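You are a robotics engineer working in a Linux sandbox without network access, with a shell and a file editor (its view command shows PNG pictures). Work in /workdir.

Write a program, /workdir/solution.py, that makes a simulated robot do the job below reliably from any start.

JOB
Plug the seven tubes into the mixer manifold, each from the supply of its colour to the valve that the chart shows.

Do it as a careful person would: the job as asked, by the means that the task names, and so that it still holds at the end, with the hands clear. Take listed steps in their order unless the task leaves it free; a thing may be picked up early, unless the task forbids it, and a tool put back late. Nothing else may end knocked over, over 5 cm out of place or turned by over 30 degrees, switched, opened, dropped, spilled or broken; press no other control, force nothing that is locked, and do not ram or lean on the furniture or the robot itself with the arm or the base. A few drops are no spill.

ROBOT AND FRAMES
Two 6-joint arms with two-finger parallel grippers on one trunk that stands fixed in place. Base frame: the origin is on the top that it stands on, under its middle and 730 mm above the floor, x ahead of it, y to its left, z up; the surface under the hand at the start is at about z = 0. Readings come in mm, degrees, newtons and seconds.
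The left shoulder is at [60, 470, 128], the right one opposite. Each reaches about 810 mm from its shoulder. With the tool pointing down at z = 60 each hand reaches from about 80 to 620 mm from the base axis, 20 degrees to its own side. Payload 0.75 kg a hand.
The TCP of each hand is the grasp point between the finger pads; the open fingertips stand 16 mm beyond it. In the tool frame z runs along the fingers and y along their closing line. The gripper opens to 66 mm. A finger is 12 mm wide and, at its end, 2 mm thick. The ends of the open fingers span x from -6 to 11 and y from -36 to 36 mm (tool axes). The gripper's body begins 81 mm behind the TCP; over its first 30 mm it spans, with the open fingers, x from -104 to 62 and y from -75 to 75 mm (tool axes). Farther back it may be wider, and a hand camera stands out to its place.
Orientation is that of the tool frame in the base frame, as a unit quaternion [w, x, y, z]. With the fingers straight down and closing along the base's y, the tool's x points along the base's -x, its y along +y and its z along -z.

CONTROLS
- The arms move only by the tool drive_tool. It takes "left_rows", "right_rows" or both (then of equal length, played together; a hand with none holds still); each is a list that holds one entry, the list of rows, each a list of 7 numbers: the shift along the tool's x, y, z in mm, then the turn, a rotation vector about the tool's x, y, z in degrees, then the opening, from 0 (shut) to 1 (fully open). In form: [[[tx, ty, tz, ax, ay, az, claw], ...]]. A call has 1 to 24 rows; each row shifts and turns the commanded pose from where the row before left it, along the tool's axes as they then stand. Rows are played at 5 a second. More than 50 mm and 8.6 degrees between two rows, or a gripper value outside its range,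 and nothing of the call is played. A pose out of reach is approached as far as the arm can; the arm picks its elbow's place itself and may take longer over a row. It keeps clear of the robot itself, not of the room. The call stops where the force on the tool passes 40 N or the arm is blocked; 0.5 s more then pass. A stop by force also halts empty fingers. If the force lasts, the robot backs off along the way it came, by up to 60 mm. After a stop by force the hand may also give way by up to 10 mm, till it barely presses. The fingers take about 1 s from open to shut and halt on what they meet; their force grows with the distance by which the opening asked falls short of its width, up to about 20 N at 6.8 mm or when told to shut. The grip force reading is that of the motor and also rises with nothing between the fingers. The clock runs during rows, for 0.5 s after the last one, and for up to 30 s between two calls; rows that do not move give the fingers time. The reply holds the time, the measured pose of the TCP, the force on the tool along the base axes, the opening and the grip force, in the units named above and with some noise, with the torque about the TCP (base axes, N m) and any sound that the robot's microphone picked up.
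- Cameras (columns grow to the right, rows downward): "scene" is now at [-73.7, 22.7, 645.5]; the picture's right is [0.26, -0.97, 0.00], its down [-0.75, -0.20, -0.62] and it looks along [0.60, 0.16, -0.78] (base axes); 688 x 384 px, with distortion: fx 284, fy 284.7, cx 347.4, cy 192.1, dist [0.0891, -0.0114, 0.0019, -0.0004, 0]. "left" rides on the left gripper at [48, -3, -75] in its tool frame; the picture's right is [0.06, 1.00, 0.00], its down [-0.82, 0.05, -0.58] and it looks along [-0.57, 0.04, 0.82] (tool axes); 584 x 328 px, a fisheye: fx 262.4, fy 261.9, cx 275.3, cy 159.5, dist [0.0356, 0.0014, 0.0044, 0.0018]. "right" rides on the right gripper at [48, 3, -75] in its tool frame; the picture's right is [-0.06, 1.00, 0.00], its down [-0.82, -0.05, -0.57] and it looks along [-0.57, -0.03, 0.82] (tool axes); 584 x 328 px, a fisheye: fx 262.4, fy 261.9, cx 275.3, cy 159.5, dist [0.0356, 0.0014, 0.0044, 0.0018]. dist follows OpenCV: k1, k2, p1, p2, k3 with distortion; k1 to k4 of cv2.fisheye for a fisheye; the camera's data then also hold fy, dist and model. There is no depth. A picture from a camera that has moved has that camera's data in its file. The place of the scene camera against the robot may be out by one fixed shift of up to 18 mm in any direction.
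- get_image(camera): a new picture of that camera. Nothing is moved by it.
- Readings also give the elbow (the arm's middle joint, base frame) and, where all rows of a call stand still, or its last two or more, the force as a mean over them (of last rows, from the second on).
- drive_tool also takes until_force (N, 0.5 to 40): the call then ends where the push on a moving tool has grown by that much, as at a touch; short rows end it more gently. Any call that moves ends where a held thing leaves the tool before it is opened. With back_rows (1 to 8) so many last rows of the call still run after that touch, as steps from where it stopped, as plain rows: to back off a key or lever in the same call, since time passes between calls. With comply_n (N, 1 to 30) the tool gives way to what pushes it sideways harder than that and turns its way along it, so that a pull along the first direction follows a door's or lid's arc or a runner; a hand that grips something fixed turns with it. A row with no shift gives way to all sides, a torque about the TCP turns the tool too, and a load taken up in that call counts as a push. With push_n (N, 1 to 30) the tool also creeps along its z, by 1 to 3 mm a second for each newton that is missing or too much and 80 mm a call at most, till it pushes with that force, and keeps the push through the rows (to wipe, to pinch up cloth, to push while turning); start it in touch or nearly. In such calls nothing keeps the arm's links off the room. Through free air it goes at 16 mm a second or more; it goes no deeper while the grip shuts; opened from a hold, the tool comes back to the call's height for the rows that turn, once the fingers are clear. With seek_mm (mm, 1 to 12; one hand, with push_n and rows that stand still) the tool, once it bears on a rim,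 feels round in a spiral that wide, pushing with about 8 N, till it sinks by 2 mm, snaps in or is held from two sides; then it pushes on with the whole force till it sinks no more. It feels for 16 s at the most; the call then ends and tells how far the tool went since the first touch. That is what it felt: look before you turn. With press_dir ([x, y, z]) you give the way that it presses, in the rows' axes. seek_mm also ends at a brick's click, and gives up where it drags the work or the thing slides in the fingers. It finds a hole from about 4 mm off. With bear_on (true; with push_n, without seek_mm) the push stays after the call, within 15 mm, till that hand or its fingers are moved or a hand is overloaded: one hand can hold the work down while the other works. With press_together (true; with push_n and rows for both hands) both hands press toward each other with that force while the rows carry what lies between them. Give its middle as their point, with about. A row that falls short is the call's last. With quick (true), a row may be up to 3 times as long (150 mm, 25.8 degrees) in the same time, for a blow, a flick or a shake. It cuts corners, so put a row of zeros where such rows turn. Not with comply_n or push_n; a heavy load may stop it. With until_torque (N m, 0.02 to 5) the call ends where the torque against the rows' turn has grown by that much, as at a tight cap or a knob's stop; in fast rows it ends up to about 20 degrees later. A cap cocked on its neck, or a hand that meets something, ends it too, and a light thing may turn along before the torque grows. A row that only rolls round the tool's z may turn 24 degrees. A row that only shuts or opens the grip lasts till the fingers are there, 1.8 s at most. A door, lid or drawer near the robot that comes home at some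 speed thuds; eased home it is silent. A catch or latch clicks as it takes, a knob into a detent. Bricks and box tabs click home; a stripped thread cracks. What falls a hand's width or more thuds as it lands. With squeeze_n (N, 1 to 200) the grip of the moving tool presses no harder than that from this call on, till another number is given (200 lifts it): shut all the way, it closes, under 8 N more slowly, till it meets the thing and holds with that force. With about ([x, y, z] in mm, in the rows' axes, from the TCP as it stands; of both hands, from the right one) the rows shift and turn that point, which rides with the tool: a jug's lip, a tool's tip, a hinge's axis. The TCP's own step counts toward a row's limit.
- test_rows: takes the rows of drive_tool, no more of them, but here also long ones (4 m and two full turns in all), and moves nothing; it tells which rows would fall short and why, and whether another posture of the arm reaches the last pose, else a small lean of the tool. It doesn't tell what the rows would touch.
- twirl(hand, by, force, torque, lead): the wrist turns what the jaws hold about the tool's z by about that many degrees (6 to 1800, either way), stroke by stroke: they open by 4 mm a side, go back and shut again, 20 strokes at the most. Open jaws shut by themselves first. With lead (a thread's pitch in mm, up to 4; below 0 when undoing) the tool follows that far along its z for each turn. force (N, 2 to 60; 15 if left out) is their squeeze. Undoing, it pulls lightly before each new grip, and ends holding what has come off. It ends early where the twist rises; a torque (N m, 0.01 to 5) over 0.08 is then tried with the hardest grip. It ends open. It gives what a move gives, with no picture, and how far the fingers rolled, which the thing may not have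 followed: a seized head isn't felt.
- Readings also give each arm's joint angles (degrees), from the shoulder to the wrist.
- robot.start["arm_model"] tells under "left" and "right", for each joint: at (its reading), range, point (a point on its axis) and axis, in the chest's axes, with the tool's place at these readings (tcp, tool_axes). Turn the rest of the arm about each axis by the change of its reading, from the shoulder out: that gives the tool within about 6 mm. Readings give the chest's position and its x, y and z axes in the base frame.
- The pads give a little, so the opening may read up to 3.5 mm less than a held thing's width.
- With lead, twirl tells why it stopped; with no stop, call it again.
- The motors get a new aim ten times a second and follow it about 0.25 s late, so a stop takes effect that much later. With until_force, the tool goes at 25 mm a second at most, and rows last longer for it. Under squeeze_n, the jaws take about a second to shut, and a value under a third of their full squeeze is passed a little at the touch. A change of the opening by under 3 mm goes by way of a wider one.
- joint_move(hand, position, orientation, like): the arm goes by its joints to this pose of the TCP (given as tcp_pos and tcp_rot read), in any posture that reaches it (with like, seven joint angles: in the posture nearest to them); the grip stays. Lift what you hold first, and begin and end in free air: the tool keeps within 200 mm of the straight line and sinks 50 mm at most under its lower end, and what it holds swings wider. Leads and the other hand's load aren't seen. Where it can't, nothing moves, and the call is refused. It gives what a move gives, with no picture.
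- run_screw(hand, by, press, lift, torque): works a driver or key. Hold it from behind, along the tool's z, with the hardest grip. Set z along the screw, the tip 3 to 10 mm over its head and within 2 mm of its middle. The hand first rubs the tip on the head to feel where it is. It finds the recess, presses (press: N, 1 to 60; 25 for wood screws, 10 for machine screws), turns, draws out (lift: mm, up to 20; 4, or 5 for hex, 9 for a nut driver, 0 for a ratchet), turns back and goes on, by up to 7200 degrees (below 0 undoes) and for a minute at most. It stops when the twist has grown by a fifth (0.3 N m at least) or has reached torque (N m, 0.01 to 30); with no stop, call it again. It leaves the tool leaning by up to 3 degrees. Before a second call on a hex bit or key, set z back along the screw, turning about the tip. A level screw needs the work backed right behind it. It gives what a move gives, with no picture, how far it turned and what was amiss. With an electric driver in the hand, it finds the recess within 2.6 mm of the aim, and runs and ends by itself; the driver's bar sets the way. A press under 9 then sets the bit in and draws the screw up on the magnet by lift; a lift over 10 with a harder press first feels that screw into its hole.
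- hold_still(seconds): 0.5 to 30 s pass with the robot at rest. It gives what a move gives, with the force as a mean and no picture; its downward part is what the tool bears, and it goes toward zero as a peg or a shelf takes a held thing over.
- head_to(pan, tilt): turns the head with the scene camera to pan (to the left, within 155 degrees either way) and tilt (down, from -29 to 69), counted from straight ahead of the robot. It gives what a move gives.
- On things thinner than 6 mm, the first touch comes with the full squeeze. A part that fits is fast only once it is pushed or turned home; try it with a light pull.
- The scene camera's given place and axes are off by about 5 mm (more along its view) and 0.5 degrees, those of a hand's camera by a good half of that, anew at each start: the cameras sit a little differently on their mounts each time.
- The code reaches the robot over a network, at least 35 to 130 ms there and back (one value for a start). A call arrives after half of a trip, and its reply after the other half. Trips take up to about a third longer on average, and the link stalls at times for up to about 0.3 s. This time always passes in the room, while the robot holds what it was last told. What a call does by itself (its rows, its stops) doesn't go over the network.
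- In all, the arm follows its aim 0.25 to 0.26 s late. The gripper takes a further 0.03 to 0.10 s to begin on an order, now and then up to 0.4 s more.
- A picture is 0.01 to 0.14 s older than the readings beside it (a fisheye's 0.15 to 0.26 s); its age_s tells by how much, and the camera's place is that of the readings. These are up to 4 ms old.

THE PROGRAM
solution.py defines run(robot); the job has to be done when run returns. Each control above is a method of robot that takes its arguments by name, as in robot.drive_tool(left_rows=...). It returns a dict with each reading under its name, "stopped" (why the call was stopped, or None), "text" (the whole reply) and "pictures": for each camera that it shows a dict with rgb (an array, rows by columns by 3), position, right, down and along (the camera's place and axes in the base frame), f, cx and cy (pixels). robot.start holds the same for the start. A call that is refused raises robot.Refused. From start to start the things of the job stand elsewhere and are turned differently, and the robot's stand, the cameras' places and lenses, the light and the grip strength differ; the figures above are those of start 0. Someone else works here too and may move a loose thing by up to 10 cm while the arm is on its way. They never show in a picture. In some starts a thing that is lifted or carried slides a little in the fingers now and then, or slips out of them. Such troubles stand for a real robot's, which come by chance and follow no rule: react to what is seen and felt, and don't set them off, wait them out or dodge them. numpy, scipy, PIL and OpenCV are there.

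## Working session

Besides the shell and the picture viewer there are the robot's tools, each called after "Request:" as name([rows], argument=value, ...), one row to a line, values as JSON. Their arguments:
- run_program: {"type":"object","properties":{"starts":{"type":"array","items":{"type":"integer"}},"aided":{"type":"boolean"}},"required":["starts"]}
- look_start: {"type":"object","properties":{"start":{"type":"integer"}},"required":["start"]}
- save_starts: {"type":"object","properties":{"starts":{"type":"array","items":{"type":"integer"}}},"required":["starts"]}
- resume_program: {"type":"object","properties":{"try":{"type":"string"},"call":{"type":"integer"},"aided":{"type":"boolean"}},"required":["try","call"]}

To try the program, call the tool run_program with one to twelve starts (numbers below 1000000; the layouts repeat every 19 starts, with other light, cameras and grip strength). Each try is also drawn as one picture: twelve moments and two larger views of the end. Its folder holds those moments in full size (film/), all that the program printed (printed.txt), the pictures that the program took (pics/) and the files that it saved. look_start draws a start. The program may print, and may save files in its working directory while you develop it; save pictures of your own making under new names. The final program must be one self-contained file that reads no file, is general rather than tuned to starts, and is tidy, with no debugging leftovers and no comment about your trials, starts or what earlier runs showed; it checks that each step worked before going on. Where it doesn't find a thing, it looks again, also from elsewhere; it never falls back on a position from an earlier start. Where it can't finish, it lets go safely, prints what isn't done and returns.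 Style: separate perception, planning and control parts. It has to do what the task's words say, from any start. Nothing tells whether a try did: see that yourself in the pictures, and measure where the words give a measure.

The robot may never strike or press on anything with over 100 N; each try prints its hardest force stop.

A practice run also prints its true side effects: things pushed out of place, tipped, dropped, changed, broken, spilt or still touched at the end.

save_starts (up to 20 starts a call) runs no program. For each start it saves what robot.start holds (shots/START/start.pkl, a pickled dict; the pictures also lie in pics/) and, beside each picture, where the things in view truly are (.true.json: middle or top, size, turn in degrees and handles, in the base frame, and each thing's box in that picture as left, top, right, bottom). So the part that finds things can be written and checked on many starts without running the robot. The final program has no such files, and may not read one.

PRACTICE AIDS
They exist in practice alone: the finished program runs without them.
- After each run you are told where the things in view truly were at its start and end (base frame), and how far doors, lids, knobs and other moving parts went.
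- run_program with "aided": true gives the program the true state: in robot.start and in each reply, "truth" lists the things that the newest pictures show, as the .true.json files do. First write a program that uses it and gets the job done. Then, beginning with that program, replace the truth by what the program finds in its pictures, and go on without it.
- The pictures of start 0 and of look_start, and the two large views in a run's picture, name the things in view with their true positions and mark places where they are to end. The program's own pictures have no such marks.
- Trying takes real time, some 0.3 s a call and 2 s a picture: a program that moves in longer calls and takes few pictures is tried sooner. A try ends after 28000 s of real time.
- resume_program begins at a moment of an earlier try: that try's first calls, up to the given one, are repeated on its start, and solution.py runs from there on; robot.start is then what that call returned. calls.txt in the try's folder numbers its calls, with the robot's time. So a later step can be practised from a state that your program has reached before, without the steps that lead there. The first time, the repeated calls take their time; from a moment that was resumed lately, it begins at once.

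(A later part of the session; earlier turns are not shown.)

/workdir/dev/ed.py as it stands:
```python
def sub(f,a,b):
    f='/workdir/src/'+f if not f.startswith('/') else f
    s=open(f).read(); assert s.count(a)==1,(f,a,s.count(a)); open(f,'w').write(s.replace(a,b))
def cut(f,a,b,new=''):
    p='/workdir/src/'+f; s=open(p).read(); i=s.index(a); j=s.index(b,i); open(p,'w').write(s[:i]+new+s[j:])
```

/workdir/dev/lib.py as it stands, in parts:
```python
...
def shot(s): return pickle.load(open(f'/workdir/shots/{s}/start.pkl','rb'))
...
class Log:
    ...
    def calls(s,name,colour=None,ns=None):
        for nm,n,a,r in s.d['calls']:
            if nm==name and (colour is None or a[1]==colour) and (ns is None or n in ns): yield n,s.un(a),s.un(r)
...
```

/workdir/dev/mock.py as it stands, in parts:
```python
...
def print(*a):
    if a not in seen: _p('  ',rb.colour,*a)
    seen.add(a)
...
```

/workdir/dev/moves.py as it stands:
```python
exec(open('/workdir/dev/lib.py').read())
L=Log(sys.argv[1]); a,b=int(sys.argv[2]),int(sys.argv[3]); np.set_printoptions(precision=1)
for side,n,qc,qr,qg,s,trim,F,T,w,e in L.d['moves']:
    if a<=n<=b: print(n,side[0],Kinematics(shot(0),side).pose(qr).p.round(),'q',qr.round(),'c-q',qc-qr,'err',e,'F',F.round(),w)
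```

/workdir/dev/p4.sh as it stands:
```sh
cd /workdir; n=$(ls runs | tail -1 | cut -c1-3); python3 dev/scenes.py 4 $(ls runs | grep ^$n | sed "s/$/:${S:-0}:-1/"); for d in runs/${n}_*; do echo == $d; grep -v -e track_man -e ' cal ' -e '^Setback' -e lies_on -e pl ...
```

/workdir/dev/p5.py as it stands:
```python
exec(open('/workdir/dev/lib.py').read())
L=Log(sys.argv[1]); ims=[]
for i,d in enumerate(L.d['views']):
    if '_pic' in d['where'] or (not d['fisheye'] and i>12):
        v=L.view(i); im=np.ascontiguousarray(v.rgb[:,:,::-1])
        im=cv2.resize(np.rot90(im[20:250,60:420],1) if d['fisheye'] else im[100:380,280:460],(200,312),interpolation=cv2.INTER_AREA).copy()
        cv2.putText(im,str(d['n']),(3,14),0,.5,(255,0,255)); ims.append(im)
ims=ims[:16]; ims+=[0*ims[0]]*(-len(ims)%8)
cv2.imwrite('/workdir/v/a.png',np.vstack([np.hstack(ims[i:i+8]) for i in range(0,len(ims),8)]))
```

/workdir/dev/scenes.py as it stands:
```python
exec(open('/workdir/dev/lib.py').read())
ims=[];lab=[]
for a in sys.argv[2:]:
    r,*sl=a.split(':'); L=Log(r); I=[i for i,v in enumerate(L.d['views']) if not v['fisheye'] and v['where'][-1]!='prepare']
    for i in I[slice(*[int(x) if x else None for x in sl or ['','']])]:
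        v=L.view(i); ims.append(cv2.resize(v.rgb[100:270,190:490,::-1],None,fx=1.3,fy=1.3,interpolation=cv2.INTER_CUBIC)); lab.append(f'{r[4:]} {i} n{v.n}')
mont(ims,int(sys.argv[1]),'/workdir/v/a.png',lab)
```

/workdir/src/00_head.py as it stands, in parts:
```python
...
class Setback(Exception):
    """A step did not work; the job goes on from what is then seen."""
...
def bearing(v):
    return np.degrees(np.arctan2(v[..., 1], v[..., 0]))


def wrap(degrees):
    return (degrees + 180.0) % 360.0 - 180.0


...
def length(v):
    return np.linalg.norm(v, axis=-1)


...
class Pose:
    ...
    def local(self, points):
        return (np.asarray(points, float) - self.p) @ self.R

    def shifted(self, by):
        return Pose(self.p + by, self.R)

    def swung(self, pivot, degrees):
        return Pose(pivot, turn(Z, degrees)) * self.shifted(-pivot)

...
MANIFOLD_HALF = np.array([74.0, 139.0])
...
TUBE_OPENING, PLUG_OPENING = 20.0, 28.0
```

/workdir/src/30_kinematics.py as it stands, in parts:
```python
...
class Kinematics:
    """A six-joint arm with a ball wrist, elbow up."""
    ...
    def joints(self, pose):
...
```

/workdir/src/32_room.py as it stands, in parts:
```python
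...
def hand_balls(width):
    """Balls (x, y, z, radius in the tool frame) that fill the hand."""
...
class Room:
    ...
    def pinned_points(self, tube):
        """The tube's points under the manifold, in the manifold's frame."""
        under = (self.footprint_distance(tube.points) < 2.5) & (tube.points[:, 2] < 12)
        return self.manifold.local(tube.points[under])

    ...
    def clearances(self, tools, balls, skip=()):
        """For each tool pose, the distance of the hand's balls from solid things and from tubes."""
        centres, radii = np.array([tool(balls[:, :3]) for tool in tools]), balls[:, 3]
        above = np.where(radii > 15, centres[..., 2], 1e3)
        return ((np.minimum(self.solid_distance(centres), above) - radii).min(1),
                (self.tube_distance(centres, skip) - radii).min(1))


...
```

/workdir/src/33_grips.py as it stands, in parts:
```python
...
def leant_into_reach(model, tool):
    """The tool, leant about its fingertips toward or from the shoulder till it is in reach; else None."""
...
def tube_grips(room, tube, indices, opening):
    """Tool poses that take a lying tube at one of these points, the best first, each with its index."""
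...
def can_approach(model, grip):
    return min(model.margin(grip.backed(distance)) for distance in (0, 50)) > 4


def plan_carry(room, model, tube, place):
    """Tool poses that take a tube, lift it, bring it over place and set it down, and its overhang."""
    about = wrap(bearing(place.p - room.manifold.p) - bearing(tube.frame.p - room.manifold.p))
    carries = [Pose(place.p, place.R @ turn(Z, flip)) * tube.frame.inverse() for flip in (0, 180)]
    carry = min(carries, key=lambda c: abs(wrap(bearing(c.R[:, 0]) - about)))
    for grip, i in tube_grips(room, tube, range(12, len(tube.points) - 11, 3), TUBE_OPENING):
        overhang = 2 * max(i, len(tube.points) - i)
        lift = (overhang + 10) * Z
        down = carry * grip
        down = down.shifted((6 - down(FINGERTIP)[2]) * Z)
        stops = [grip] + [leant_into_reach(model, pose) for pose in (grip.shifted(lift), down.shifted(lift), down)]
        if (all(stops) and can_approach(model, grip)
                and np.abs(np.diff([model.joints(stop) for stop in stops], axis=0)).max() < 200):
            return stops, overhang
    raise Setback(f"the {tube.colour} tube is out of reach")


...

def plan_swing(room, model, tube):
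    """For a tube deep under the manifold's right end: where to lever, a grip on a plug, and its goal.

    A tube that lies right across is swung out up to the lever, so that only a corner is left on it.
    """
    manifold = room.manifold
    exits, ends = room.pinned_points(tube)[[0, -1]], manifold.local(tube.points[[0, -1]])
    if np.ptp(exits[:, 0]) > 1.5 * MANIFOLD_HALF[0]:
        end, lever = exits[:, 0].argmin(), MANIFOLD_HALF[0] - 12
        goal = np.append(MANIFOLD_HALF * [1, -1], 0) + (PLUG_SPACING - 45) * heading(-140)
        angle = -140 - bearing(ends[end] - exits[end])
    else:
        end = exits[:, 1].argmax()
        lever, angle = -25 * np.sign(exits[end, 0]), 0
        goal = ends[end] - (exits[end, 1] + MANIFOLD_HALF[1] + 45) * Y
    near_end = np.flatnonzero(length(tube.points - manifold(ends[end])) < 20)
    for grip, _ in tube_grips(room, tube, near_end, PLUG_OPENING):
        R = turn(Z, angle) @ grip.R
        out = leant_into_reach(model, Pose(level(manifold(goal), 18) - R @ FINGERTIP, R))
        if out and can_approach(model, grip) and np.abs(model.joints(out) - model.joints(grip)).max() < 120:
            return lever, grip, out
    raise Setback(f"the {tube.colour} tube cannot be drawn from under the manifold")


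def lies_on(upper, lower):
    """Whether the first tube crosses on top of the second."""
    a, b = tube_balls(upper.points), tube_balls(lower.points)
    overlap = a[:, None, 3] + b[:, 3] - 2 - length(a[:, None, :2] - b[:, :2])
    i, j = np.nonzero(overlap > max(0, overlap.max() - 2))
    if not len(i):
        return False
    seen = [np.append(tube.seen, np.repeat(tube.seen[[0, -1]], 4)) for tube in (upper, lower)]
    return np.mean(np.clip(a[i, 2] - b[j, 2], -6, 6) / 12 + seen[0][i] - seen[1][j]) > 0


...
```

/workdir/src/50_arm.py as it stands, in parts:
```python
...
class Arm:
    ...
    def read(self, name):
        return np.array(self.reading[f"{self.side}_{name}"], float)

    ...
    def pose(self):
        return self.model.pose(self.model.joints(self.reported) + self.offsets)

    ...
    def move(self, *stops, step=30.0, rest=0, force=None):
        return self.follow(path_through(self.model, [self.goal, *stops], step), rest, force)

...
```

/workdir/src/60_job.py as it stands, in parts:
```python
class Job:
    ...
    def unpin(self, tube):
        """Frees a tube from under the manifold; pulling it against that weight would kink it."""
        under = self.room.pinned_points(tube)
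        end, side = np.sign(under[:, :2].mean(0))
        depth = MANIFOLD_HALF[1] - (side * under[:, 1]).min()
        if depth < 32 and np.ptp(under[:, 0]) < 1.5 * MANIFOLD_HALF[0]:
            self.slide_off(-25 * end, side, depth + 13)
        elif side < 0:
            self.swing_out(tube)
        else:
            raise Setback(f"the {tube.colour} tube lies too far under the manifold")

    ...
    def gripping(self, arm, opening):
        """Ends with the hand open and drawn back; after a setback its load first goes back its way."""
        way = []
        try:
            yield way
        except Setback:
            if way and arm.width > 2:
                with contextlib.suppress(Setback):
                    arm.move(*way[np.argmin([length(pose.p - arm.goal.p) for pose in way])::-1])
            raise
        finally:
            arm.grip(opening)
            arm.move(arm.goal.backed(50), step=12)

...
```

```bash
cd /workdir; bash dev/p4.sh 2 | grep -v -e 'w 27\.' -e '\] l '; python3 dev/p5.py 037_start65; cp v/a.png v/b.png;  python3 dev/p5.py 037_start52; python3 -c "
import cv2,numpy as np
cv2.imwrite('v/a.png',np.vstack([cv2.imread('v/b.png'),cv2.imread('v/a.png')]))"
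```

```text
== runs/037_start52
[81 155] pinned blue [ 67.6 -141. -31.1] [ 75.5 -135.4 -29.1]
[81 155] pinned blue [ 67.6 -141. -31.1] [ 75.5 -135.4 -29.1]
[82 160] plan_lever -25.0 -1.0 M [345.7 183.3 32.8] [-0.4 -0.4 -2.4]
[84 168] r [316.9 42.3 43.5] err [ 0.8 1. -0.6] F [-2. -2.8 1.4] w 66.0
[87 169] r [316.9 42.3 41.5] err [0.7 1.4 0.1] F [-1.4 -1.5 1. ] w 66.0
[89 171] r [316.9 42.3 39.5] err [-0.9 1.6 1.3] F [-1. -0.3 0.9] w 66.0
[91 173] r [316.9 42.3 37.5] err [-1. 1.4 0. ] F [0.1 0.5 1.1] w 66.0
[93 174] r [316.9 42.3 35.5] err [-0.6 1.2 1.8] F [-0.9 -2.8 5.7] w 65.6
[96 182] r [341.2 51.7 29.9] err [-0.9 -0. 2.7] F [ -6.9 -13.6 6.8] w 66.0
[99 183] r [341.5 58.2 29.9] err [ 2. -1.4 3. ] F [ -7.5 -20.8 2.5] w 66.0
[101 185] r [341.6 62.7 29.9] err [ 4.4 -0.9 2.7] F [ -7.5 -21.1 1.2] w 66.0
[103 186] r [341.9 67.8 29.9] err [ 6.4 -1.3 2.9] F [ -7.4 -20.9 1.1] w 66.0
[105 192] r [318.4 74.9 35.5] err [ 8.9 -1.4 1.7] F [2.9 0.6 2. ] w 65.6
[109 202] r [ 190. -330. 300.] err [-4.1 -3.9 1.6] F [ 1.2 0.1 -1.9] w 66.0
[119 219] real 177.13385796546936
 
== runs/037_start65
[40 80] pinned green [-75.2 -77.1 -29.5] [ 68.1 -75.1 -24.7]
[40 80] pinned green [-75.2 -77.1 -29.5] [ 68.1 -75.1 -24.7]
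[40 80] pinned green [-75.2 -77.1 -29.5] [ 68.1 -75.1 -24.7]
[40 80] plan_swing green lever 62.0 grip [227.3 113.5 17. ] out [257.3 -69.4 35. ]
[49 89] plan_lever 62.0 -1 M [339.8 188.8 34.4] [-1. 0.2 -2.3]
[50 93] r [397.3 11.1 65.2] err [ 1.4 0.1 -4.4] F [-3. -2.5 1. ] w 66.0
[53 97] r [398.6 44.7 42.4] err [ 0.6 -1.7 2.1] F [-1.1 -1.4 0.8] w 66.0
[55 98] r [398.6 44.7 40.4] err [ 0.5 -1.5 2.4] F [-1. -1. 0.8] w 66.0
[57 100] r [398.6 44.7 38.4] err [-0.2 -2.2 1.7] F [-2.1 -1.6 3.3] w 65.6
[59 102] r [399.1 58.6 37.4] err [-1.8 -0.8 2.9] F [ -7.3 -11.5 5. ] w 66.0
[68 126] r [397.2 8.7 77.4] err [-2.3 -0.9 -1.9] F [ 2.9 3.4 -3. ] w 66.0
[79 146] pinned green [ 41.6 -140.5 -33.8] [ 71.8 -115.2 -24.8]
[79 146] pinned green [ 41.6 -140.5 -33.8] [ 71.8 -115.2 -24.8]
[80 151] plan_lever -25.0 -1.0 M [339.8 188.8 34.4] [-1. 0.2 -2.3]
[81 156] r [310.4 14.7 65.2] err [-0.5 -1.8 -2.3] F [-1.4 -3.6 0.2] w 66.0
[84 159] r [311.7 48.2 42.4] err [ 1.9 -2.2 -2.4] F [-0.5 -3.1 2.6] w 66.0
[86 160] r [311.7 48.2 40.4] err [ 1.7 -1.4 -0.9] F [-2.9 -3. 2.5] w 66.0
[88 162] r [311.7 48.2 38.4] err [ 1.6 -1.3 1.1] F [-1.2 -1.6 4. ] w 66.0
[90 165] r [312.2 62.2 37.4] err [ 4.3 -1. 2. ] F [-3.1 -6.5 2.9] w 66.0
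[94 170] r [335.9 61.5 31.7] err [ 8.2 -4.9 3.7] F [ -5.2 -17.5 1.7] w 66.0
[96 172] r [335.9 60.5 31.7] err [ 8.3 -3.6 3.9] F [ -2.2 -15.9 -2.8] w 66.0
[98 174] r [335.9 61.2 31.7] err [ 7.3 -2. 3.9] F [ -5. -20.3 -0.1] w 66.0
[100 176] r [336.1 65.5 31.7] err [ 7. -2.2 4.1] F [ -4.7 -20.6 -0.5] w 66.0
[102 177] r [336.3 71.2 31.7] err [3.5 0.8 4.2] F [ -4.5 -20.3 -2.1] w 66.0
[104 179] r [336.6 79.2 31.7] err [1.6 0.8 4. ] F [ -5.1 -20. -3. ] w 66.0
[106 180] r [336.9 86.6 31.7] err [0.1 0.8 4.3] F [ -4.5 -20.7 -1.1] w 66.0
[108 182] r [337.3 94.6 31.7] err [-1.3 2.5 3.9] F [ -5.3 -20.9 -0.8] w 66.0
[111 192] r [311.8 49.4 77.4] err [-0.7 -1. -5.2] F [ 2.2 4.5 -2.3] w 66.0
[135 234]  the left arm fell short: stopped in row 17 (left hand): the force on the tool passed its limit at 40 N (the readings are from after the stop); the commanded po
[138 239]  the left arm fell short: stopped in row 1 (left hand): the force on the tool passed its limit at 66 N (the readings are from after the stop); the commanded pos
[144 249] pinned green [ 47. -140.2 -32.1] [ 62.8 -128.8 -23.3]
[144 249] pinned green [ 47. -140.2 -32.1] [ 62.8 -128.8 -23.3]
[144 249]  the manifold cannot be moved any farther [43.7 25. 0. 73.1 34.5 83.8 77.5]
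[146 254] real 233.55571675300598
 
```

View /workdir/v/a.png

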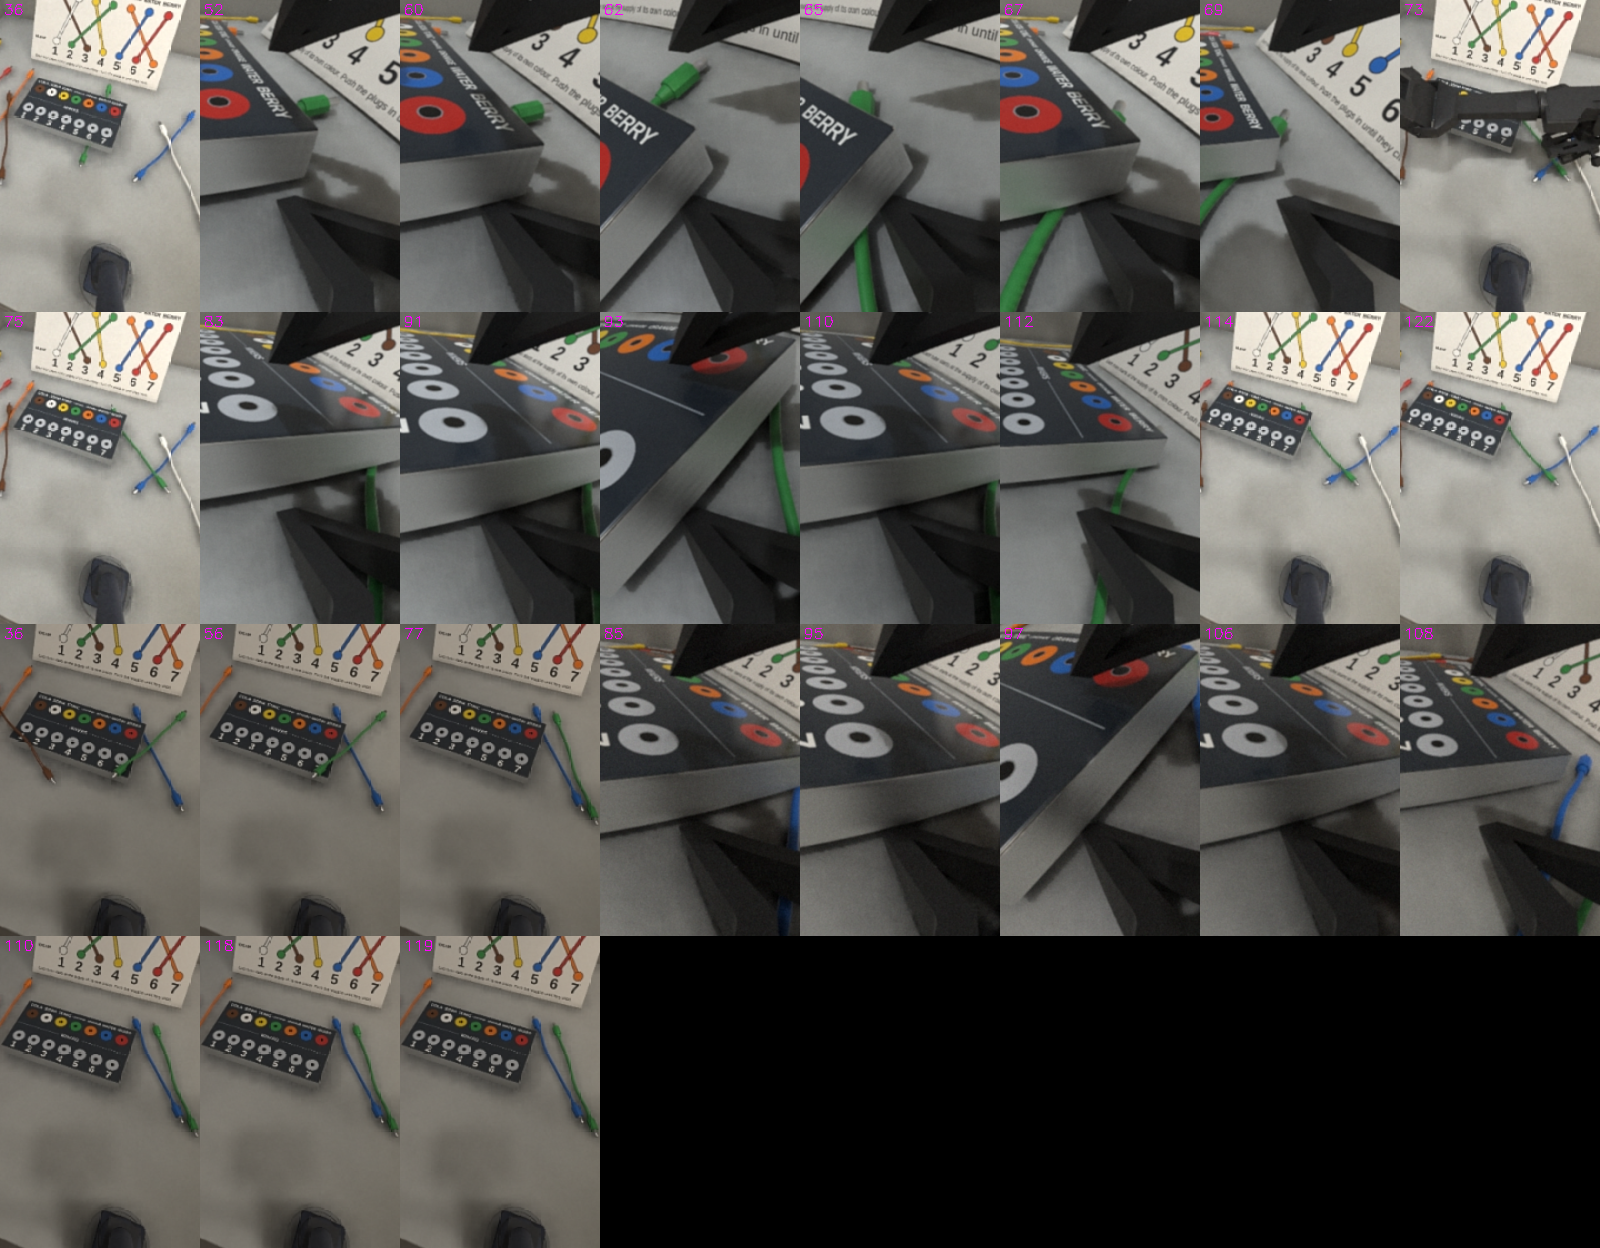

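```bash
cd /workdir; sed -n '/^\[111 /,$p' runs/037_start65/printed.txt | tr -s ' ' | cut -c1-260 | head -30; python3 dev/moves.py 037_start65 126 142
```

```text
[111 192] r [311.8 49.4 77.4] err [-0.7 -1. -5.2] F [ 2.2 4.5 -2.3] w 66.0 o [-0.2 -0.3 -0.8]
[113 196] r [ 190. -330. 300.] err [-3.6 -2.9 0.6] F [ 0.4 0.1 -1.7] w 66.0 o [ 0.7 -1. 0. ]
[116 204] l [355.1 200.9 189.3] err [-1.4 0.6 -0.6] F [-2.5 3.2 0.3] w 66.0 o [ 0. 1.2 -1.7]
[118 206] l [355.1 259.1 189.7] err [-2.3 0.1 0.6] F [ 3.1 -2.4 1.4] w 66.0 o [ 0.8 0. -1. ]
[119 206] track_manifold (33, '[-2.8 1.5 -0.5] [ 0.3 -0. 1. ]')
[119 206] track_manifold (34, '[-0.9 -0.4 -0.8] [-0.1 0.1 -0.1]')
[121 213] l [280. 480. 330.] err [-2.6 0.1 1.6] F [-0.5 -0.9 -3.1] w 66.0 o [ 0.7 0.5 -0.3]
[126 218] lies_on ('orange', 'brown', False)
[126 218] lies_on ('red', 'brown', False)
[126 218] plan_carry brown grip [234.1 359.4 17. ] z [ 0. 0. -10.] release [363.7 573.2 23. ] over 120
[135 234] SETBACK ['carry', 'travel', 'follow', 'play'] the left arm fell short: stopped in row 17 (left hand): the force on the tool passed its limit at 40 N (the readings are from after the stop); the commanded pose is now the measured one [-13.3 -5.8 0. 111
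[138 239] SETBACK ['__exit__', 'gripping', 'grip', 'play'] the left arm fell short: stopped in row 1 (left hand): the force on the tool passed its limit at 66 N (the readings are from after the stop); the commanded pose is now the measured one [ 31.6 -12.7 0. 
Setback: the left arm fell short: stopped in row 1 (left hand): the force on the tool passed its limit at 66 N (the readings are from after the stop); the commanded pose is now the measured one.
[144 249] lies_on ('white', 'green', False)
[144 249] lies_on ('blue', 'green', False)
[144 249] pinned green [ 47. -140.2 -32.1] [ 62.8 -128.8 -23.3]
[144 249] pinned green [ 47. -140.2 -32.1] [ 62.8 -128.8 -23.3]
[144 249] SETBACK ['attempt', 'shift', 'unpin', 'slide_off'] the manifold cannot be moved any farther [43.7 25. 0. 73.1 34.5 83.8 77.5]
Setback: the manifold cannot be moved any farther.
[146 254] real 233.55571675300598
 
127 l [224. 364.  69.] q [ 31. -21. 144.   2.  59.  62.] c-q [ 0.5 -0.3  0.1 -0.4 -0.1  0.6] err [-0.1  0.4  2. ] F [ 3. -1.  1.] 19.6
129 l [226. 367.  33.] q [ 30. -15. 147.   2.  50.  62.] c-q [ 1.1  0.4  0.2 -0.1  0.1  1.4] err [ 1.4  2.7 -2.2] F [ 1. -1.  2.] 19.6
130 l [226. 364.  18.] q [ 31. -12. 148.   2.  46.  62.] c-q [ 1.1 -0.   0.4 -0.2  0.1  1.7] err [ 1.2 -0.3 -0.8] F [ 1. -1.  2.] 19.6
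131 l [226. 364.  17.] q [ 31. -12. 148.   2.  46.  62.] c-q [ 1.   0.   0.3 -0.2  0.2  1.5] err [ 0.7 -0.7 -1. ] F [-1.  0.  6.] 19.6
132 l [225. 365.  16.] q [ 31. -12. 148.   2.  46.  62.] c-q [ 1.1 -0.   0.3 -0.1 -0.1  1.2] err [-0.3  0.6 -1.2] F [-3.  4. 11.] 4.4
133 l [231. 358. 147.] q [ 32. -12. 122.   2.  92.  63.] c-q [ 0.5 -0.1 -0.4  0.3  0.7  0.5] err [ 1.2 -1.6 -1.5] F [-2.  1. -2.] 4.2
136 l [220. 364.  17.] q [ 31. -12. 149.   3.  46.  63.] c-q [-0.3  0.4  0.1 -0.2 -0.8 -0.1] err [-4.6  0.1 -0.5] F [-7.  4. 30.] 4.2
139 l [268. 476. 325.] q [ -4. -23.  94.   2. 112.  -5.] c-q [-0.   0.3 -1.4  0.1  0.3 -0.3] err [-1.9 -1.3 -4.4] F [-2. -0. -3.] 30.4
141 l [282. 100. 169.] q [ 44.   4. 105.  41.  59.  59.] c-q [ 0.3 -0.4 -0.4  0.1 -0.2  0.5] err [-1.   2.2 -8.6] F [1. 0. 1.] 66.0
```

```bash
cd /workdir; python3 - <<'E'
exec(open('dev/ed.py').read())
cut('33_grips.py','def plan_swing','def lies_on','''def plan_swing(room, model, tube):
    """For a tube deep under the manifold's right end: where to lever, a grip on a plug, and its goal.

    Of a tube that lies right across, only the front half is swung out: the lever bars the rest.
    """
    manifold = room.manifold
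    exits, ends = room.pinned_points(tube)[[0, -1]], manifold.local(tube.points[[0, -1]])
    if np.ptp(exits[:, 0]) > 1.5 * MANIFOLD_HALF[0]:
        end, lever, shift = exits[:, 0].argmin(), MANIFOLD_HALF[0] - 12, 0
        angle = wrap(bearing((30, -MANIFOLD_HALF[1], 0) - ends[1 - end]) - bearing(ends[end] - ends[1 - end]))
    else:
        end, angle = exits[:, 1].argmax(), 0
        lever, shift = -50 * np.sign(exits[end, 0]), exits[end, 1] + MANIFOLD_HALF[1] + 45
    near_end = np.flatnonzero(length(tube.points - manifold(ends[end])) < 10)
    for grip, _ in tube_grips(room, tube, near_end, PLUG_OPENING):
        out = grip.swung(manifold(ends[1 - end]), angle).shifted(12 * Z - shift * manifold.R[:, 1])
        out = leant_into_reach(model, out)
        if out and can_approach(model, grip) and np.abs(model.joints(out) - model.joints(grip)).max() < 120:
            return lever, grip, out
    raise Setback(f"the {tube.colour} tube cannot be drawn from under the manifold")


''')
sub('60_job.py','depth < 32 and','depth < 20 and')
sub('60_job.py','''                with contextlib.suppress(Setback):
                    arm.move(*way[np.argmin([length(pose.p - arm.goal.p) for pose in way])::-1])
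''','''                reached = np.argmin([length(pose.p - arm.goal.p) for pose in way])
                with contextlib.suppress(Setback):
                    arm.move(*(pose.shifted(8 * Z) for pose in way[reached::-1]), step=15)
''')
sub('33_grips.py','''        if (all(stops) and can_approach(model, grip)
                and np.abs(np.diff([model.joints(stop) for stop in stops], axis=0)).max() < 200):''','''        if (all(stops) and can_approach(model, grip)
                and room.clearances(stops[1:], hand_balls(TUBE_OPENING + 10))[0].min() > 5
                and np.abs(np.diff([model.joints(stop) for stop in stops], axis=0)).max() < 200):''')
E
grep -h 'SETBACK.*carry.*travel' runs/037_start65/printed.txt | cut -c180-; grep -h plan_carry runs/02[3-9]*/printed.txt runs/03*/printed.txt | sed 's/.*release//' | tr -d '[]' | awk '$2>400{print}' | sort -k2 -n | tail -5; python3 - <<'E'
exec(open('/workdir/dev/lib.py').read())
L=Log('037_start65'); K=Kinematics(shot(0),'left')
for n,a,r in L.calls('plan_carry'):
    room=a[0]
    for s in r[0]: print(s.p.round(),s.R[:,0],K.joints(s).round(),room.clearances([s],hand_balls(30))[0])
E
```

```text
om after the stop); the commanded pose is now the measured one [-13.3  -5.8   0.  111.5   5.1  77.8  -8.4]
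 477.3 503.7  23.  over 180
 477.2 503.8  23.  over 180
 483. 505.  23. over 186
 459.6 563.2  23.  over 144
 363.7 573.2  23.  over 120
[234. 359.  17.] [-0.84 -0.55  0.  ] [ 32. -11. 148.  -0.  44.  66.] [19.89]
[239. 356. 146.] [-0.82 -0.56  0.14] [ 33. -12. 121.  -0.  90.  66.] [78.92]
[364. 573. 153.] [-0.99 -0.13  0.  ] [-19.  -5. 111.  -0.  75. -11.] [-15.96]
[364. 573.  23.] [-0.99 -0.13  0.  ] [-19.   7. 124.  -0.  49. -11.] [-15.96]
```

```bash
cd /workdir && ls && wc -l src/* && cat src/00_head.py src/33_grips.py
```

```text
__pycache__
dev
keep
pics
runs
shots
solution.py
src
start0
v
  143 src/00_head.py
  113 src/10_camera.py
  141 src/11_manifold.py
   32 src/12_chart.py
  106 src/13_tubes.py
  169 src/14_plug.py
   63 src/30_kinematics.py
   28 src/31_calibration.py
  159 src/32_room.py
  236 src/33_grips.py
  121 src/50_arm.py
  459 src/60_job.py
 1770 total
"""Plugs seven tubes into the mixer manifold as its chart shows.

Each tube is first laid out on the free table in front of the manifold. The left hand takes one
plug at a slant, so that its camera looks along the plug, and presses it into the supply; the
other plug then hangs toward the robot, where it is taken in the same way and pressed into the
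valve. Lengths are in mm and angles in degrees.
"""
import contextlib
import copy
import re
from dataclasses import dataclass
from functools import cached_property
from itertools import product

import cv2
import numpy as np
from scipy import ndimage
from scipy.optimize import least_squares, linear_sum_assignment
from scipy.spatial import cKDTree
from scipy.spatial.transform import Rotation

# ======================================================================================
# Geometry
# ======================================================================================

X, Y, Z = np.eye(3)


class Setback(Exception):
    """A step did not work; the job goes on from what is then seen."""


def unit(v):
    v = np.asarray(v, float)
    return v / np.maximum(np.linalg.norm(v, axis=-1, keepdims=True), 1e-9)


def turn(axis, degrees):
    return cv2.Rodrigues(unit(axis) * np.radians(degrees))[0]


def turn_by(vector):
    return Rotation.from_rotvec(vector, degrees=True).as_matrix()


def turn_vector(rotation):
    return Rotation.from_matrix(rotation).as_rotvec(degrees=True)


def heading(degrees):
    a = np.radians(degrees)
    return np.stack([np.cos(a), np.sin(a), np.zeros_like(a)], -1)


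def bearing(v):
    return np.degrees(np.arctan2(v[..., 1], v[..., 0]))


def wrap(degrees):
    return (degrees + 180.0) % 360.0 - 180.0


def angle_between(a, b):
    return np.degrees(np.arccos(np.clip(np.sum(unit(a) * unit(b), -1), -1, 1)))


def turn_onto(a, b):
    """The smallest rotation that takes direction a to direction b."""
    return turn(np.cross(a, b), angle_between(a, b))


def ramp(value, zero, one):
    return np.clip((value - zero) / (one - zero), 0, 1)


def length(v):
    return np.linalg.norm(v, axis=-1)


def level(v, z=0.0):
    return np.asarray(v, float) * [1, 1, 0] + z * Z


@dataclass
class Pose:
    p: np.ndarray
    R: np.ndarray

    def __call__(self, points):
        return np.asarray(points, float) @ self.R.T + self.p

    def __mul__(self, other):
        return Pose(self(other.p), self.R @ other.R)

    def inverse(self):
        return Pose(-self.R.T @ self.p, self.R.T)

    def local(self, points):
        return (np.asarray(points, float) - self.p) @ self.R

    def shifted(self, by):
        return Pose(self.p + by, self.R)

    def swung(self, pivot, degrees):
        return Pose(pivot, turn(Z, degrees)) * self.shifted(-pivot)

    def backed(self, distance):
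        return self.shifted(-distance * self.R[:, 2])


# ======================================================================================
# The things of the job
# ======================================================================================

# Manifold frame: origin in the middle of its top, x from the valves to the supplies.
SUPPLY, VALVE = 0, 1
SOCKETS = np.array([[[x, 38.0 * (3 - i), 0.0] for i in range(7)] for x in (36.0, -36.0)])
RING_RADIUS, HOLE_RADIUS = 14.1, 4.2
MANIFOLD_HEIGHT = 32.0
MANIFOLD_HALF = np.array([74.0, 139.0])

SIDE_WALL, BACK_WALL = 615.0, 680.0

# A finger as its camera sees it, in the tool frame, with y counted from the pad.
FINGER_OUTLINE = [(7.5, 0, 17), (17, 24, -33), (24, 27, -42), (24, 60, -72), (-9, 0, -72), (-7, 0, -25),
                  (-2.5, 0, 17)]
FINGERTIP = np.array([2.5, 0.0, 17.0])
LOWER_TIP = FINGERTIP - 36 * Y

# Chart frame: origin on the table under the fourth disc, x up the sheet.
DISCS = np.array([[[x, 51.0 * (3 - i), 0.0] for i in range(7)] for x in (221.0, 86.0)])
CHART_SLOPE, CHART_LENGTH, CHART_SIDES = 59.0, 310.0, (-186.0, 233.0)

# Colours relative to the grey of the table.
PAINTS = {"brown": (0.63, 0.39, 0.27), "white": (1.27, 1.27, 1.25), "yellow": (1.25, 1.03, 0.22),
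          "green": (0.40, 0.92, 0.48), "orange": (1.30, 0.65, 0.20), "blue": (0.28, 0.58, 1.10),
          "red": (1.15, 0.28, 0.26)}
COLOURS = list(PAINTS)

# A plug's frame: origin in the middle of its eight-sided body, z toward the pin, y across flats.
BODY_HALF, BODY_RADIUS, PIN_TIP, SLEEVE_END = 11.0, 7.5, 25.0, -19.0
TUBE_RADIUS, PLUG_SPACING = 3.0, 238.0
TUBE_OPENING, PLUG_OPENING = 20.0, 28.0


def view_pose(mount, eye, target, top):
    """The tool pose from which its camera at eye sees target between the fingertips."""
    along = unit(target - eye)
    right = unit(np.cross(along, top))
    axes = np.column_stack([right, np.cross(along, right), along]) @ turn(X, -10)
    return Pose(eye, axes) * mount.inverse()


def plan_views(room, arm, target, height, tops, lead=0.0):
    """Two tool poses side by side above target, the pictures' top toward one of the bearings."""
    inward = unit(level(arm.model.shoulder - target))
    now = arm.model.joints(arm.goal)
    pairs, scores = [], []
    for top, back, closer, aside, rise in product(heading(np.array(tops)), (-20, 40), (-70, 0, 60, 120), (-50, 0, 50),
                                                  (height, 0.8 * height)):
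        eye = target + rise * Z + (back + lead) * top + closer * inward
        tools = [view_pose(arm.mount, eye + (aside + side) * np.cross(Z, top), target + lead * top, top)
                 for side in (-45, 45)]
        pairs.append(tools)
        scores.append(3 * min(*map(arm.model.margin, tools), 10) - 0.02 * np.abs(arm.model.joints(tools[0]) - now).max()
                      - 0.04 * abs(closer) - 0.12 * abs(aside) + 0.08 * rise)
    clear = np.min(room.clearances(sum(pairs, []), hand_balls(66)), axis=0).reshape(-1, 2).min(1)
    return pairs[np.argmax(scores + np.minimum(clear, 25))]


def plug_grip(slant, depth):
    """The tool in a plug's frame: it comes from +x, and its tips reach depth mm past the axis."""
    R = grip_axes(Z, X, slant)
    return Pose(-depth * X - R @ FINGER_OUTLINE[0], R)


TABLE_GRIP, AIR_GRIP = plug_grip(42, BODY_RADIUS + 2), plug_grip(48, BODY_RADIUS + 2)


def straight_course(place):
    return place(np.outer(np.linspace(-0.5, 0.5, 25), (PLUG_SPACING + 2 * PIN_TIP) * X) + BODY_RADIUS * Z)


def plan_stage(room, colour):
    """Where to lay a tube in front of the manifold so that the plug at its +x end can be taken."""
    places = [Pose(np.array([x, room.manifold.p[1] + y, 0.0]), turn(Z, angle))
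              for x, y, angle in product(range(70, 260, 10), range(-100, 1, 20), (65, 75, 85))]
    courses = np.array([straight_course(place) for place in places])
    tools = [place * Pose(PLUG_SPACING / 2 * X + BODY_RADIUS * Z, plug_axes(X)) * TABLE_GRIP for place in places]
    solid, loose = room.clearances(tools, hand_balls(PLUG_OPENING), [colour])
    scores = (np.minimum(solid, 14) + np.minimum(loose, 14)
              + 0.7 * np.minimum(room.solid_distance(courses).min(1), 55)
              + 0.3 * np.minimum(room.tube_distance(courses, [colour]).min(1), 25)
              - [0.02 * length(place.p[:2] - (190, 130)) + 0.05 * abs(bearing(place.R[:, 0]) - 80) for place in places])
    return places[scores.argmax()]


def lies_at(tube, place):
    frame = tube.frame
    return length(frame.p - place.p) < 35 and abs(frame.R[:, 0] @ place.R[:, 1]) < 0.2


def plan_aside(room, tube, bounds):
    """A free place beside the manifold, within the bounds in which the tubes lay at first."""
    places = [Pose(np.array([x, y, 0.0]), turn(Z, angle))
              for x, y, angle in product(range(150, 560, 30), range(-200, 590, 10), range(-30, 31, 10))]
    courses = np.array([straight_course(place) for place in places])
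    gaps = np.array([room.solid_distance(courses), room.tube_distance(courses, [tube.colour])]).min(-1)
    scores = ((3 * np.minimum(gaps, 16) + 0.3 * np.minimum(gaps, 40)).sum(0)
              - 0.4 * np.maximum(box_distance(courses[..., :2], *bounds), 0).max(1)
              - 0.04 * length(courses[:, 12] - tube.frame.p))
    return places[scores.argmax()]


def leant_into_reach(model, tool):
    """The tool, leant about its fingertips toward or from the shoulder till it is in reach; else None."""
    tips = tool(FINGERTIP)
    for lean in (0, 10, -10, 20, -20, 30, -30):
        R = turn(np.cross(tips - model.shoulder, Z), lean) @ tool.R
        leant = Pose(tips - R @ FINGERTIP, R)
        if model.margin(leant) > 8 and angle_between(R[:, 2], -Z) < 50:
            return leant
    return None


def tube_grips(room, tube, indices, opening):
    """Tool poses that take a lying tube at one of these points, the best first, each with its index."""
    grips, costs = [], []
    for i in indices:
        along = level(tube.direction(i))
        tips = level(tube.points[i], tube.points[i, 2] - 7 if tube.points[i, 2] > 9 else 0.0)
        for flip, lean, tilt in product((0, 180), (-30, -15, 0, 15, 30), (-14, 0, 14)):
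            R = turn(along, tilt) @ upright_axes(bearing(along) + flip, lean)
            grips.append((Pose(tips - R @ FINGERTIP + np.abs(R[2]) @ [5, opening / 3, 0] * Z, R), i))
            costs.append(0.25 * abs(i - np.mean(indices)) + 0.15 * abs(lean) + 0.4 * abs(tilt) + 20 * (tube.seen[i] < 0.3))
    balls = np.vstack([hand_balls(opening), np.append(FINGERTIP - 4 * Z, 6)])
    solid, loose = room.clearances([grip for grip, _ in grips], balls, [tube.colour])
    scores = 2 * np.minimum(solid, 10) + 0.2 * np.minimum(solid, 25) + 2 * np.minimum(loose, 6) - costs
    return [grips[k] for k in np.argsort(-scores)[:200] if solid[k] > -2]


def can_approach(model, grip):
    return min(model.margin(grip.backed(distance)) for distance in (0, 50)) > 4


def plan_carry(room, model, tube, place):
    """Tool poses that take a tube, lift it, bring it over place and set it down, and its overhang."""
    about = wrap(bearing(place.p - room.manifold.p) - bearing(tube.frame.p - room.manifold.p))
    carries = [Pose(place.p, place.R @ turn(Z, flip)) * tube.frame.inverse() for flip in (0, 180)]
    carry = min(carries, key=lambda c: abs(wrap(bearing(c.R[:, 0]) - about)))
    for grip, i in tube_grips(room, tube, range(12, len(tube.points) - 11, 3), TUBE_OPENING):
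        overhang = 2 * max(i, len(tube.points) - i)
        lift = (overhang + 10) * Z
        down = carry * grip
        down = down.shifted((6 - down(FINGERTIP)[2]) * Z)
        stops = [grip] + [leant_into_reach(model, pose) for pose in (grip.shifted(lift), down.shifted(lift), down)]
        if (all(stops) and can_approach(model, grip)
                and room.clearances(stops[1:], hand_balls(TUBE_OPENING + 10))[0].min() > 5
                and np.abs(np.diff([model.joints(stop) for stop in stops], axis=0)).max() < 200):
            return stops, overhang
    raise Setback(f"the {tube.colour} tube is out of reach")


def plan_lever(room, model, x, side):
    """The open hand with its lower fingertip under the manifold's left (side 1) or right end."""
    R = room.manifold.R @ turn(Z, 90 + 90 * side) @ turn(X, -32) @ np.column_stack([-X, Z, Y])
    lever = Pose(level(room.manifold([x, side * (MANIFOLD_HALF[1] - 6), 0])) - R @ LOWER_TIP, R)
    if not can_approach(model, lever):
        raise Setback("the manifold cannot be levered up")
    return lever


def plan_swing(room, model, tube):
    """For a tube deep under the manifold's right end: where to lever, a grip on a plug, and its goal.

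    Of a tube that lies right across, only the front half is swung out: the lever bars the rest.
    """
    manifold = room.manifold
    exits, ends = room.pinned_points(tube)[[0, -1]], manifold.local(tube.points[[0, -1]])
    if np.ptp(exits[:, 0]) > 1.5 * MANIFOLD_HALF[0]:
        end, lever, shift = exits[:, 0].argmin(), MANIFOLD_HALF[0] - 12, 0
        angle = wrap(bearing((30, -MANIFOLD_HALF[1], 0) - ends[1 - end]) - bearing(ends[end] - ends[1 - end]))
    else:
        end, angle = exits[:, 1].argmax(), 0
        lever, shift = -50 * np.sign(exits[end, 0]), exits[end, 1] + MANIFOLD_HALF[1] + 45
    near_end = np.flatnonzero(length(tube.points - manifold(ends[end])) < 10)
    for grip, _ in tube_grips(room, tube, near_end, PLUG_OPENING):
        out = grip.swung(manifold(ends[1 - end]), angle).shifted(12 * Z - shift * manifold.R[:, 1])
        out = leant_into_reach(model, out)
        if out and can_approach(model, grip) and np.abs(model.joints(out) - model.joints(grip)).max() < 120:
            return lever, grip, out
    raise Setback(f"the {tube.colour} tube cannot be drawn from under the manifold")


def lies_on(upper, lower):
    """Whether the first tube crosses on top of the second."""
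    a, b = tube_balls(upper.points), tube_balls(lower.points)
    overlap = a[:, None, 3] + b[:, 3] - 2 - length(a[:, None, :2] - b[:, :2])
    i, j = np.nonzero(overlap > max(0, overlap.max() - 2))
    if not len(i):
        return False
    seen = [np.append(tube.seen, np.repeat(tube.seen[[0, -1]], 4)) for tube in (upper, lower)]
    return np.mean(np.clip(a[i, 2] - b[j, 2], -6, 6) / 12 + seen[0][i] - seen[1][j]) > 0


def plan_hanging_grip(room, model, colour, plug, supply):
    """The side from which the hand can best take a hanging plug; None if there is none."""
    pin, options = plug.R[:, 2], []
    for roll in range(-90, 91, 15):
        side = turn(pin, roll) @ (unit(level(plug.p - supply.p)) + Z)
        grip = Pose(plug.p, plug_axes(pin, side)) * AIR_GRIP
        tools = [grip.backed(back) for back in (0, 30, 70)]
        solid, loose = np.min(room.clearances(tools, hand_balls(PLUG_OPENING), [colour]), axis=1)
        margin = min(map(model.margin, tools))
        twist = angle_between(turn_onto(pin, -Z) @ plug_axes(pin, side)[:, 0], -X)
        if solid > 1 and loose > -6 and margin > 2 and model.joints(grip)[5] < 60:
            options.append((min(solid, 10) + 2 * min(loose, 8) + min(margin, 10) - 0.06 * twist - 0.08 * abs(roll), side))
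    return max(options, key=lambda option: option[0])[1] if options else None


def leaning(side, toward=0.0, degrees=0.0):
    """Axes of a plug with the hand at one bearing and the tube leaning toward another."""
    return turn(heading(toward + 90), degrees) @ plug_axes(-Z, heading(side))


def plan_side(room, model, colour, seat, held, sides):
    """The hand's bearing from a socket: the first of sides that leaves room enough."""
    def score(side):
        tool = Pose(seat.p, leaning(side)) * held.inverse()
        tools = [tool, tool.shifted(40 * Z), tool.backed(40)]
        balls = hand_balls(PLUG_OPENING)
        solid = room.clearances(tools, balls[balls[:, 3] > 15])[0].min()
        loose = room.clearances(tools, balls, [colour])[1].min()
        return 2 * min(solid, 10) + 0.5 * min(loose, 0) + 3 * min(*map(model.margin, tools), 8)

    return max(sides, key=lambda side: score(side) - 0.1 * abs(side - sides[0]))


def first_in_reach(model, held, plans):
    """The tool's path for the first list of plug poses that the arm can follow."""
    best, chosen = 0.0, None
    for stops in plans:
        tools = [stop * held.inverse() for stop in stops]
        if np.abs(np.diff([model.joints(tool) for tool in tools], axis=0)).max() > 170:
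            continue
        path = path_through(model, tools, step=14)
        margin = min(*map(model.margin, path[2:]), 4)
        if margin > best:
            best, chosen = margin, path
        if best == 4:
            break
    if chosen is None:
        raise Setback("the arm cannot bring the plug to its socket")
    return chosen


def plan_raise(model, held, start, seat, side):
    """From the table to above a supply, so that the tube comes to bend toward the robot."""
    return first_in_reach(model, held, (
        [start, Pose(start.p + [15, -40, 110], turn(Z, yaw) @ start.R),
         Pose(np.array([max(start.p[0] + 60, 260), y, 200]), leaning(62, toward, 55)),
         Pose(np.array([seat.p[0] - 40, min(seat.p[1], y + 100), 230]), leaning(side + 10, 175, 35)),
         Pose(level(seat.p, 160), leaning(side, 170, 20)), Pose(seat.p + 55 * Z, leaning(side, 170, 8))]
        for yaw, toward, y in product((-10, -25, 0), (205, 220, 235), (120, 60))))


def plan_arch(model, held, start, supply, seat, side):
    """Bends a tube from its supply over the other tubes to above its valve."""
    out, toward = bearing(start.p - supply.p), bearing(seat.p - supply.p)

    def stop(way, distance, height, lean, twist):
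        return Pose(level(supply.p, height) + distance * heading(way),
                    leaning(side + twist + 0.3 * wrap(way - side), way + 180, lean))

    return first_in_reach(model, held, (
        [start, stop(out + swing, 160, max(120, start.p[2] + 25), 55, twist), stop(out + swing, 125, 175, lean, twist),
         stop(toward, 125, 175, lean - 10, twist), stop(toward, length(seat.p - supply.p) + 15, 135, 20, twist / 2),
         Pose(seat.p + 55 * Z, leaning(side))]
        for swing, lean, twist in product((0, 20, 40), (70, 55), (0, 25, -25))))
```

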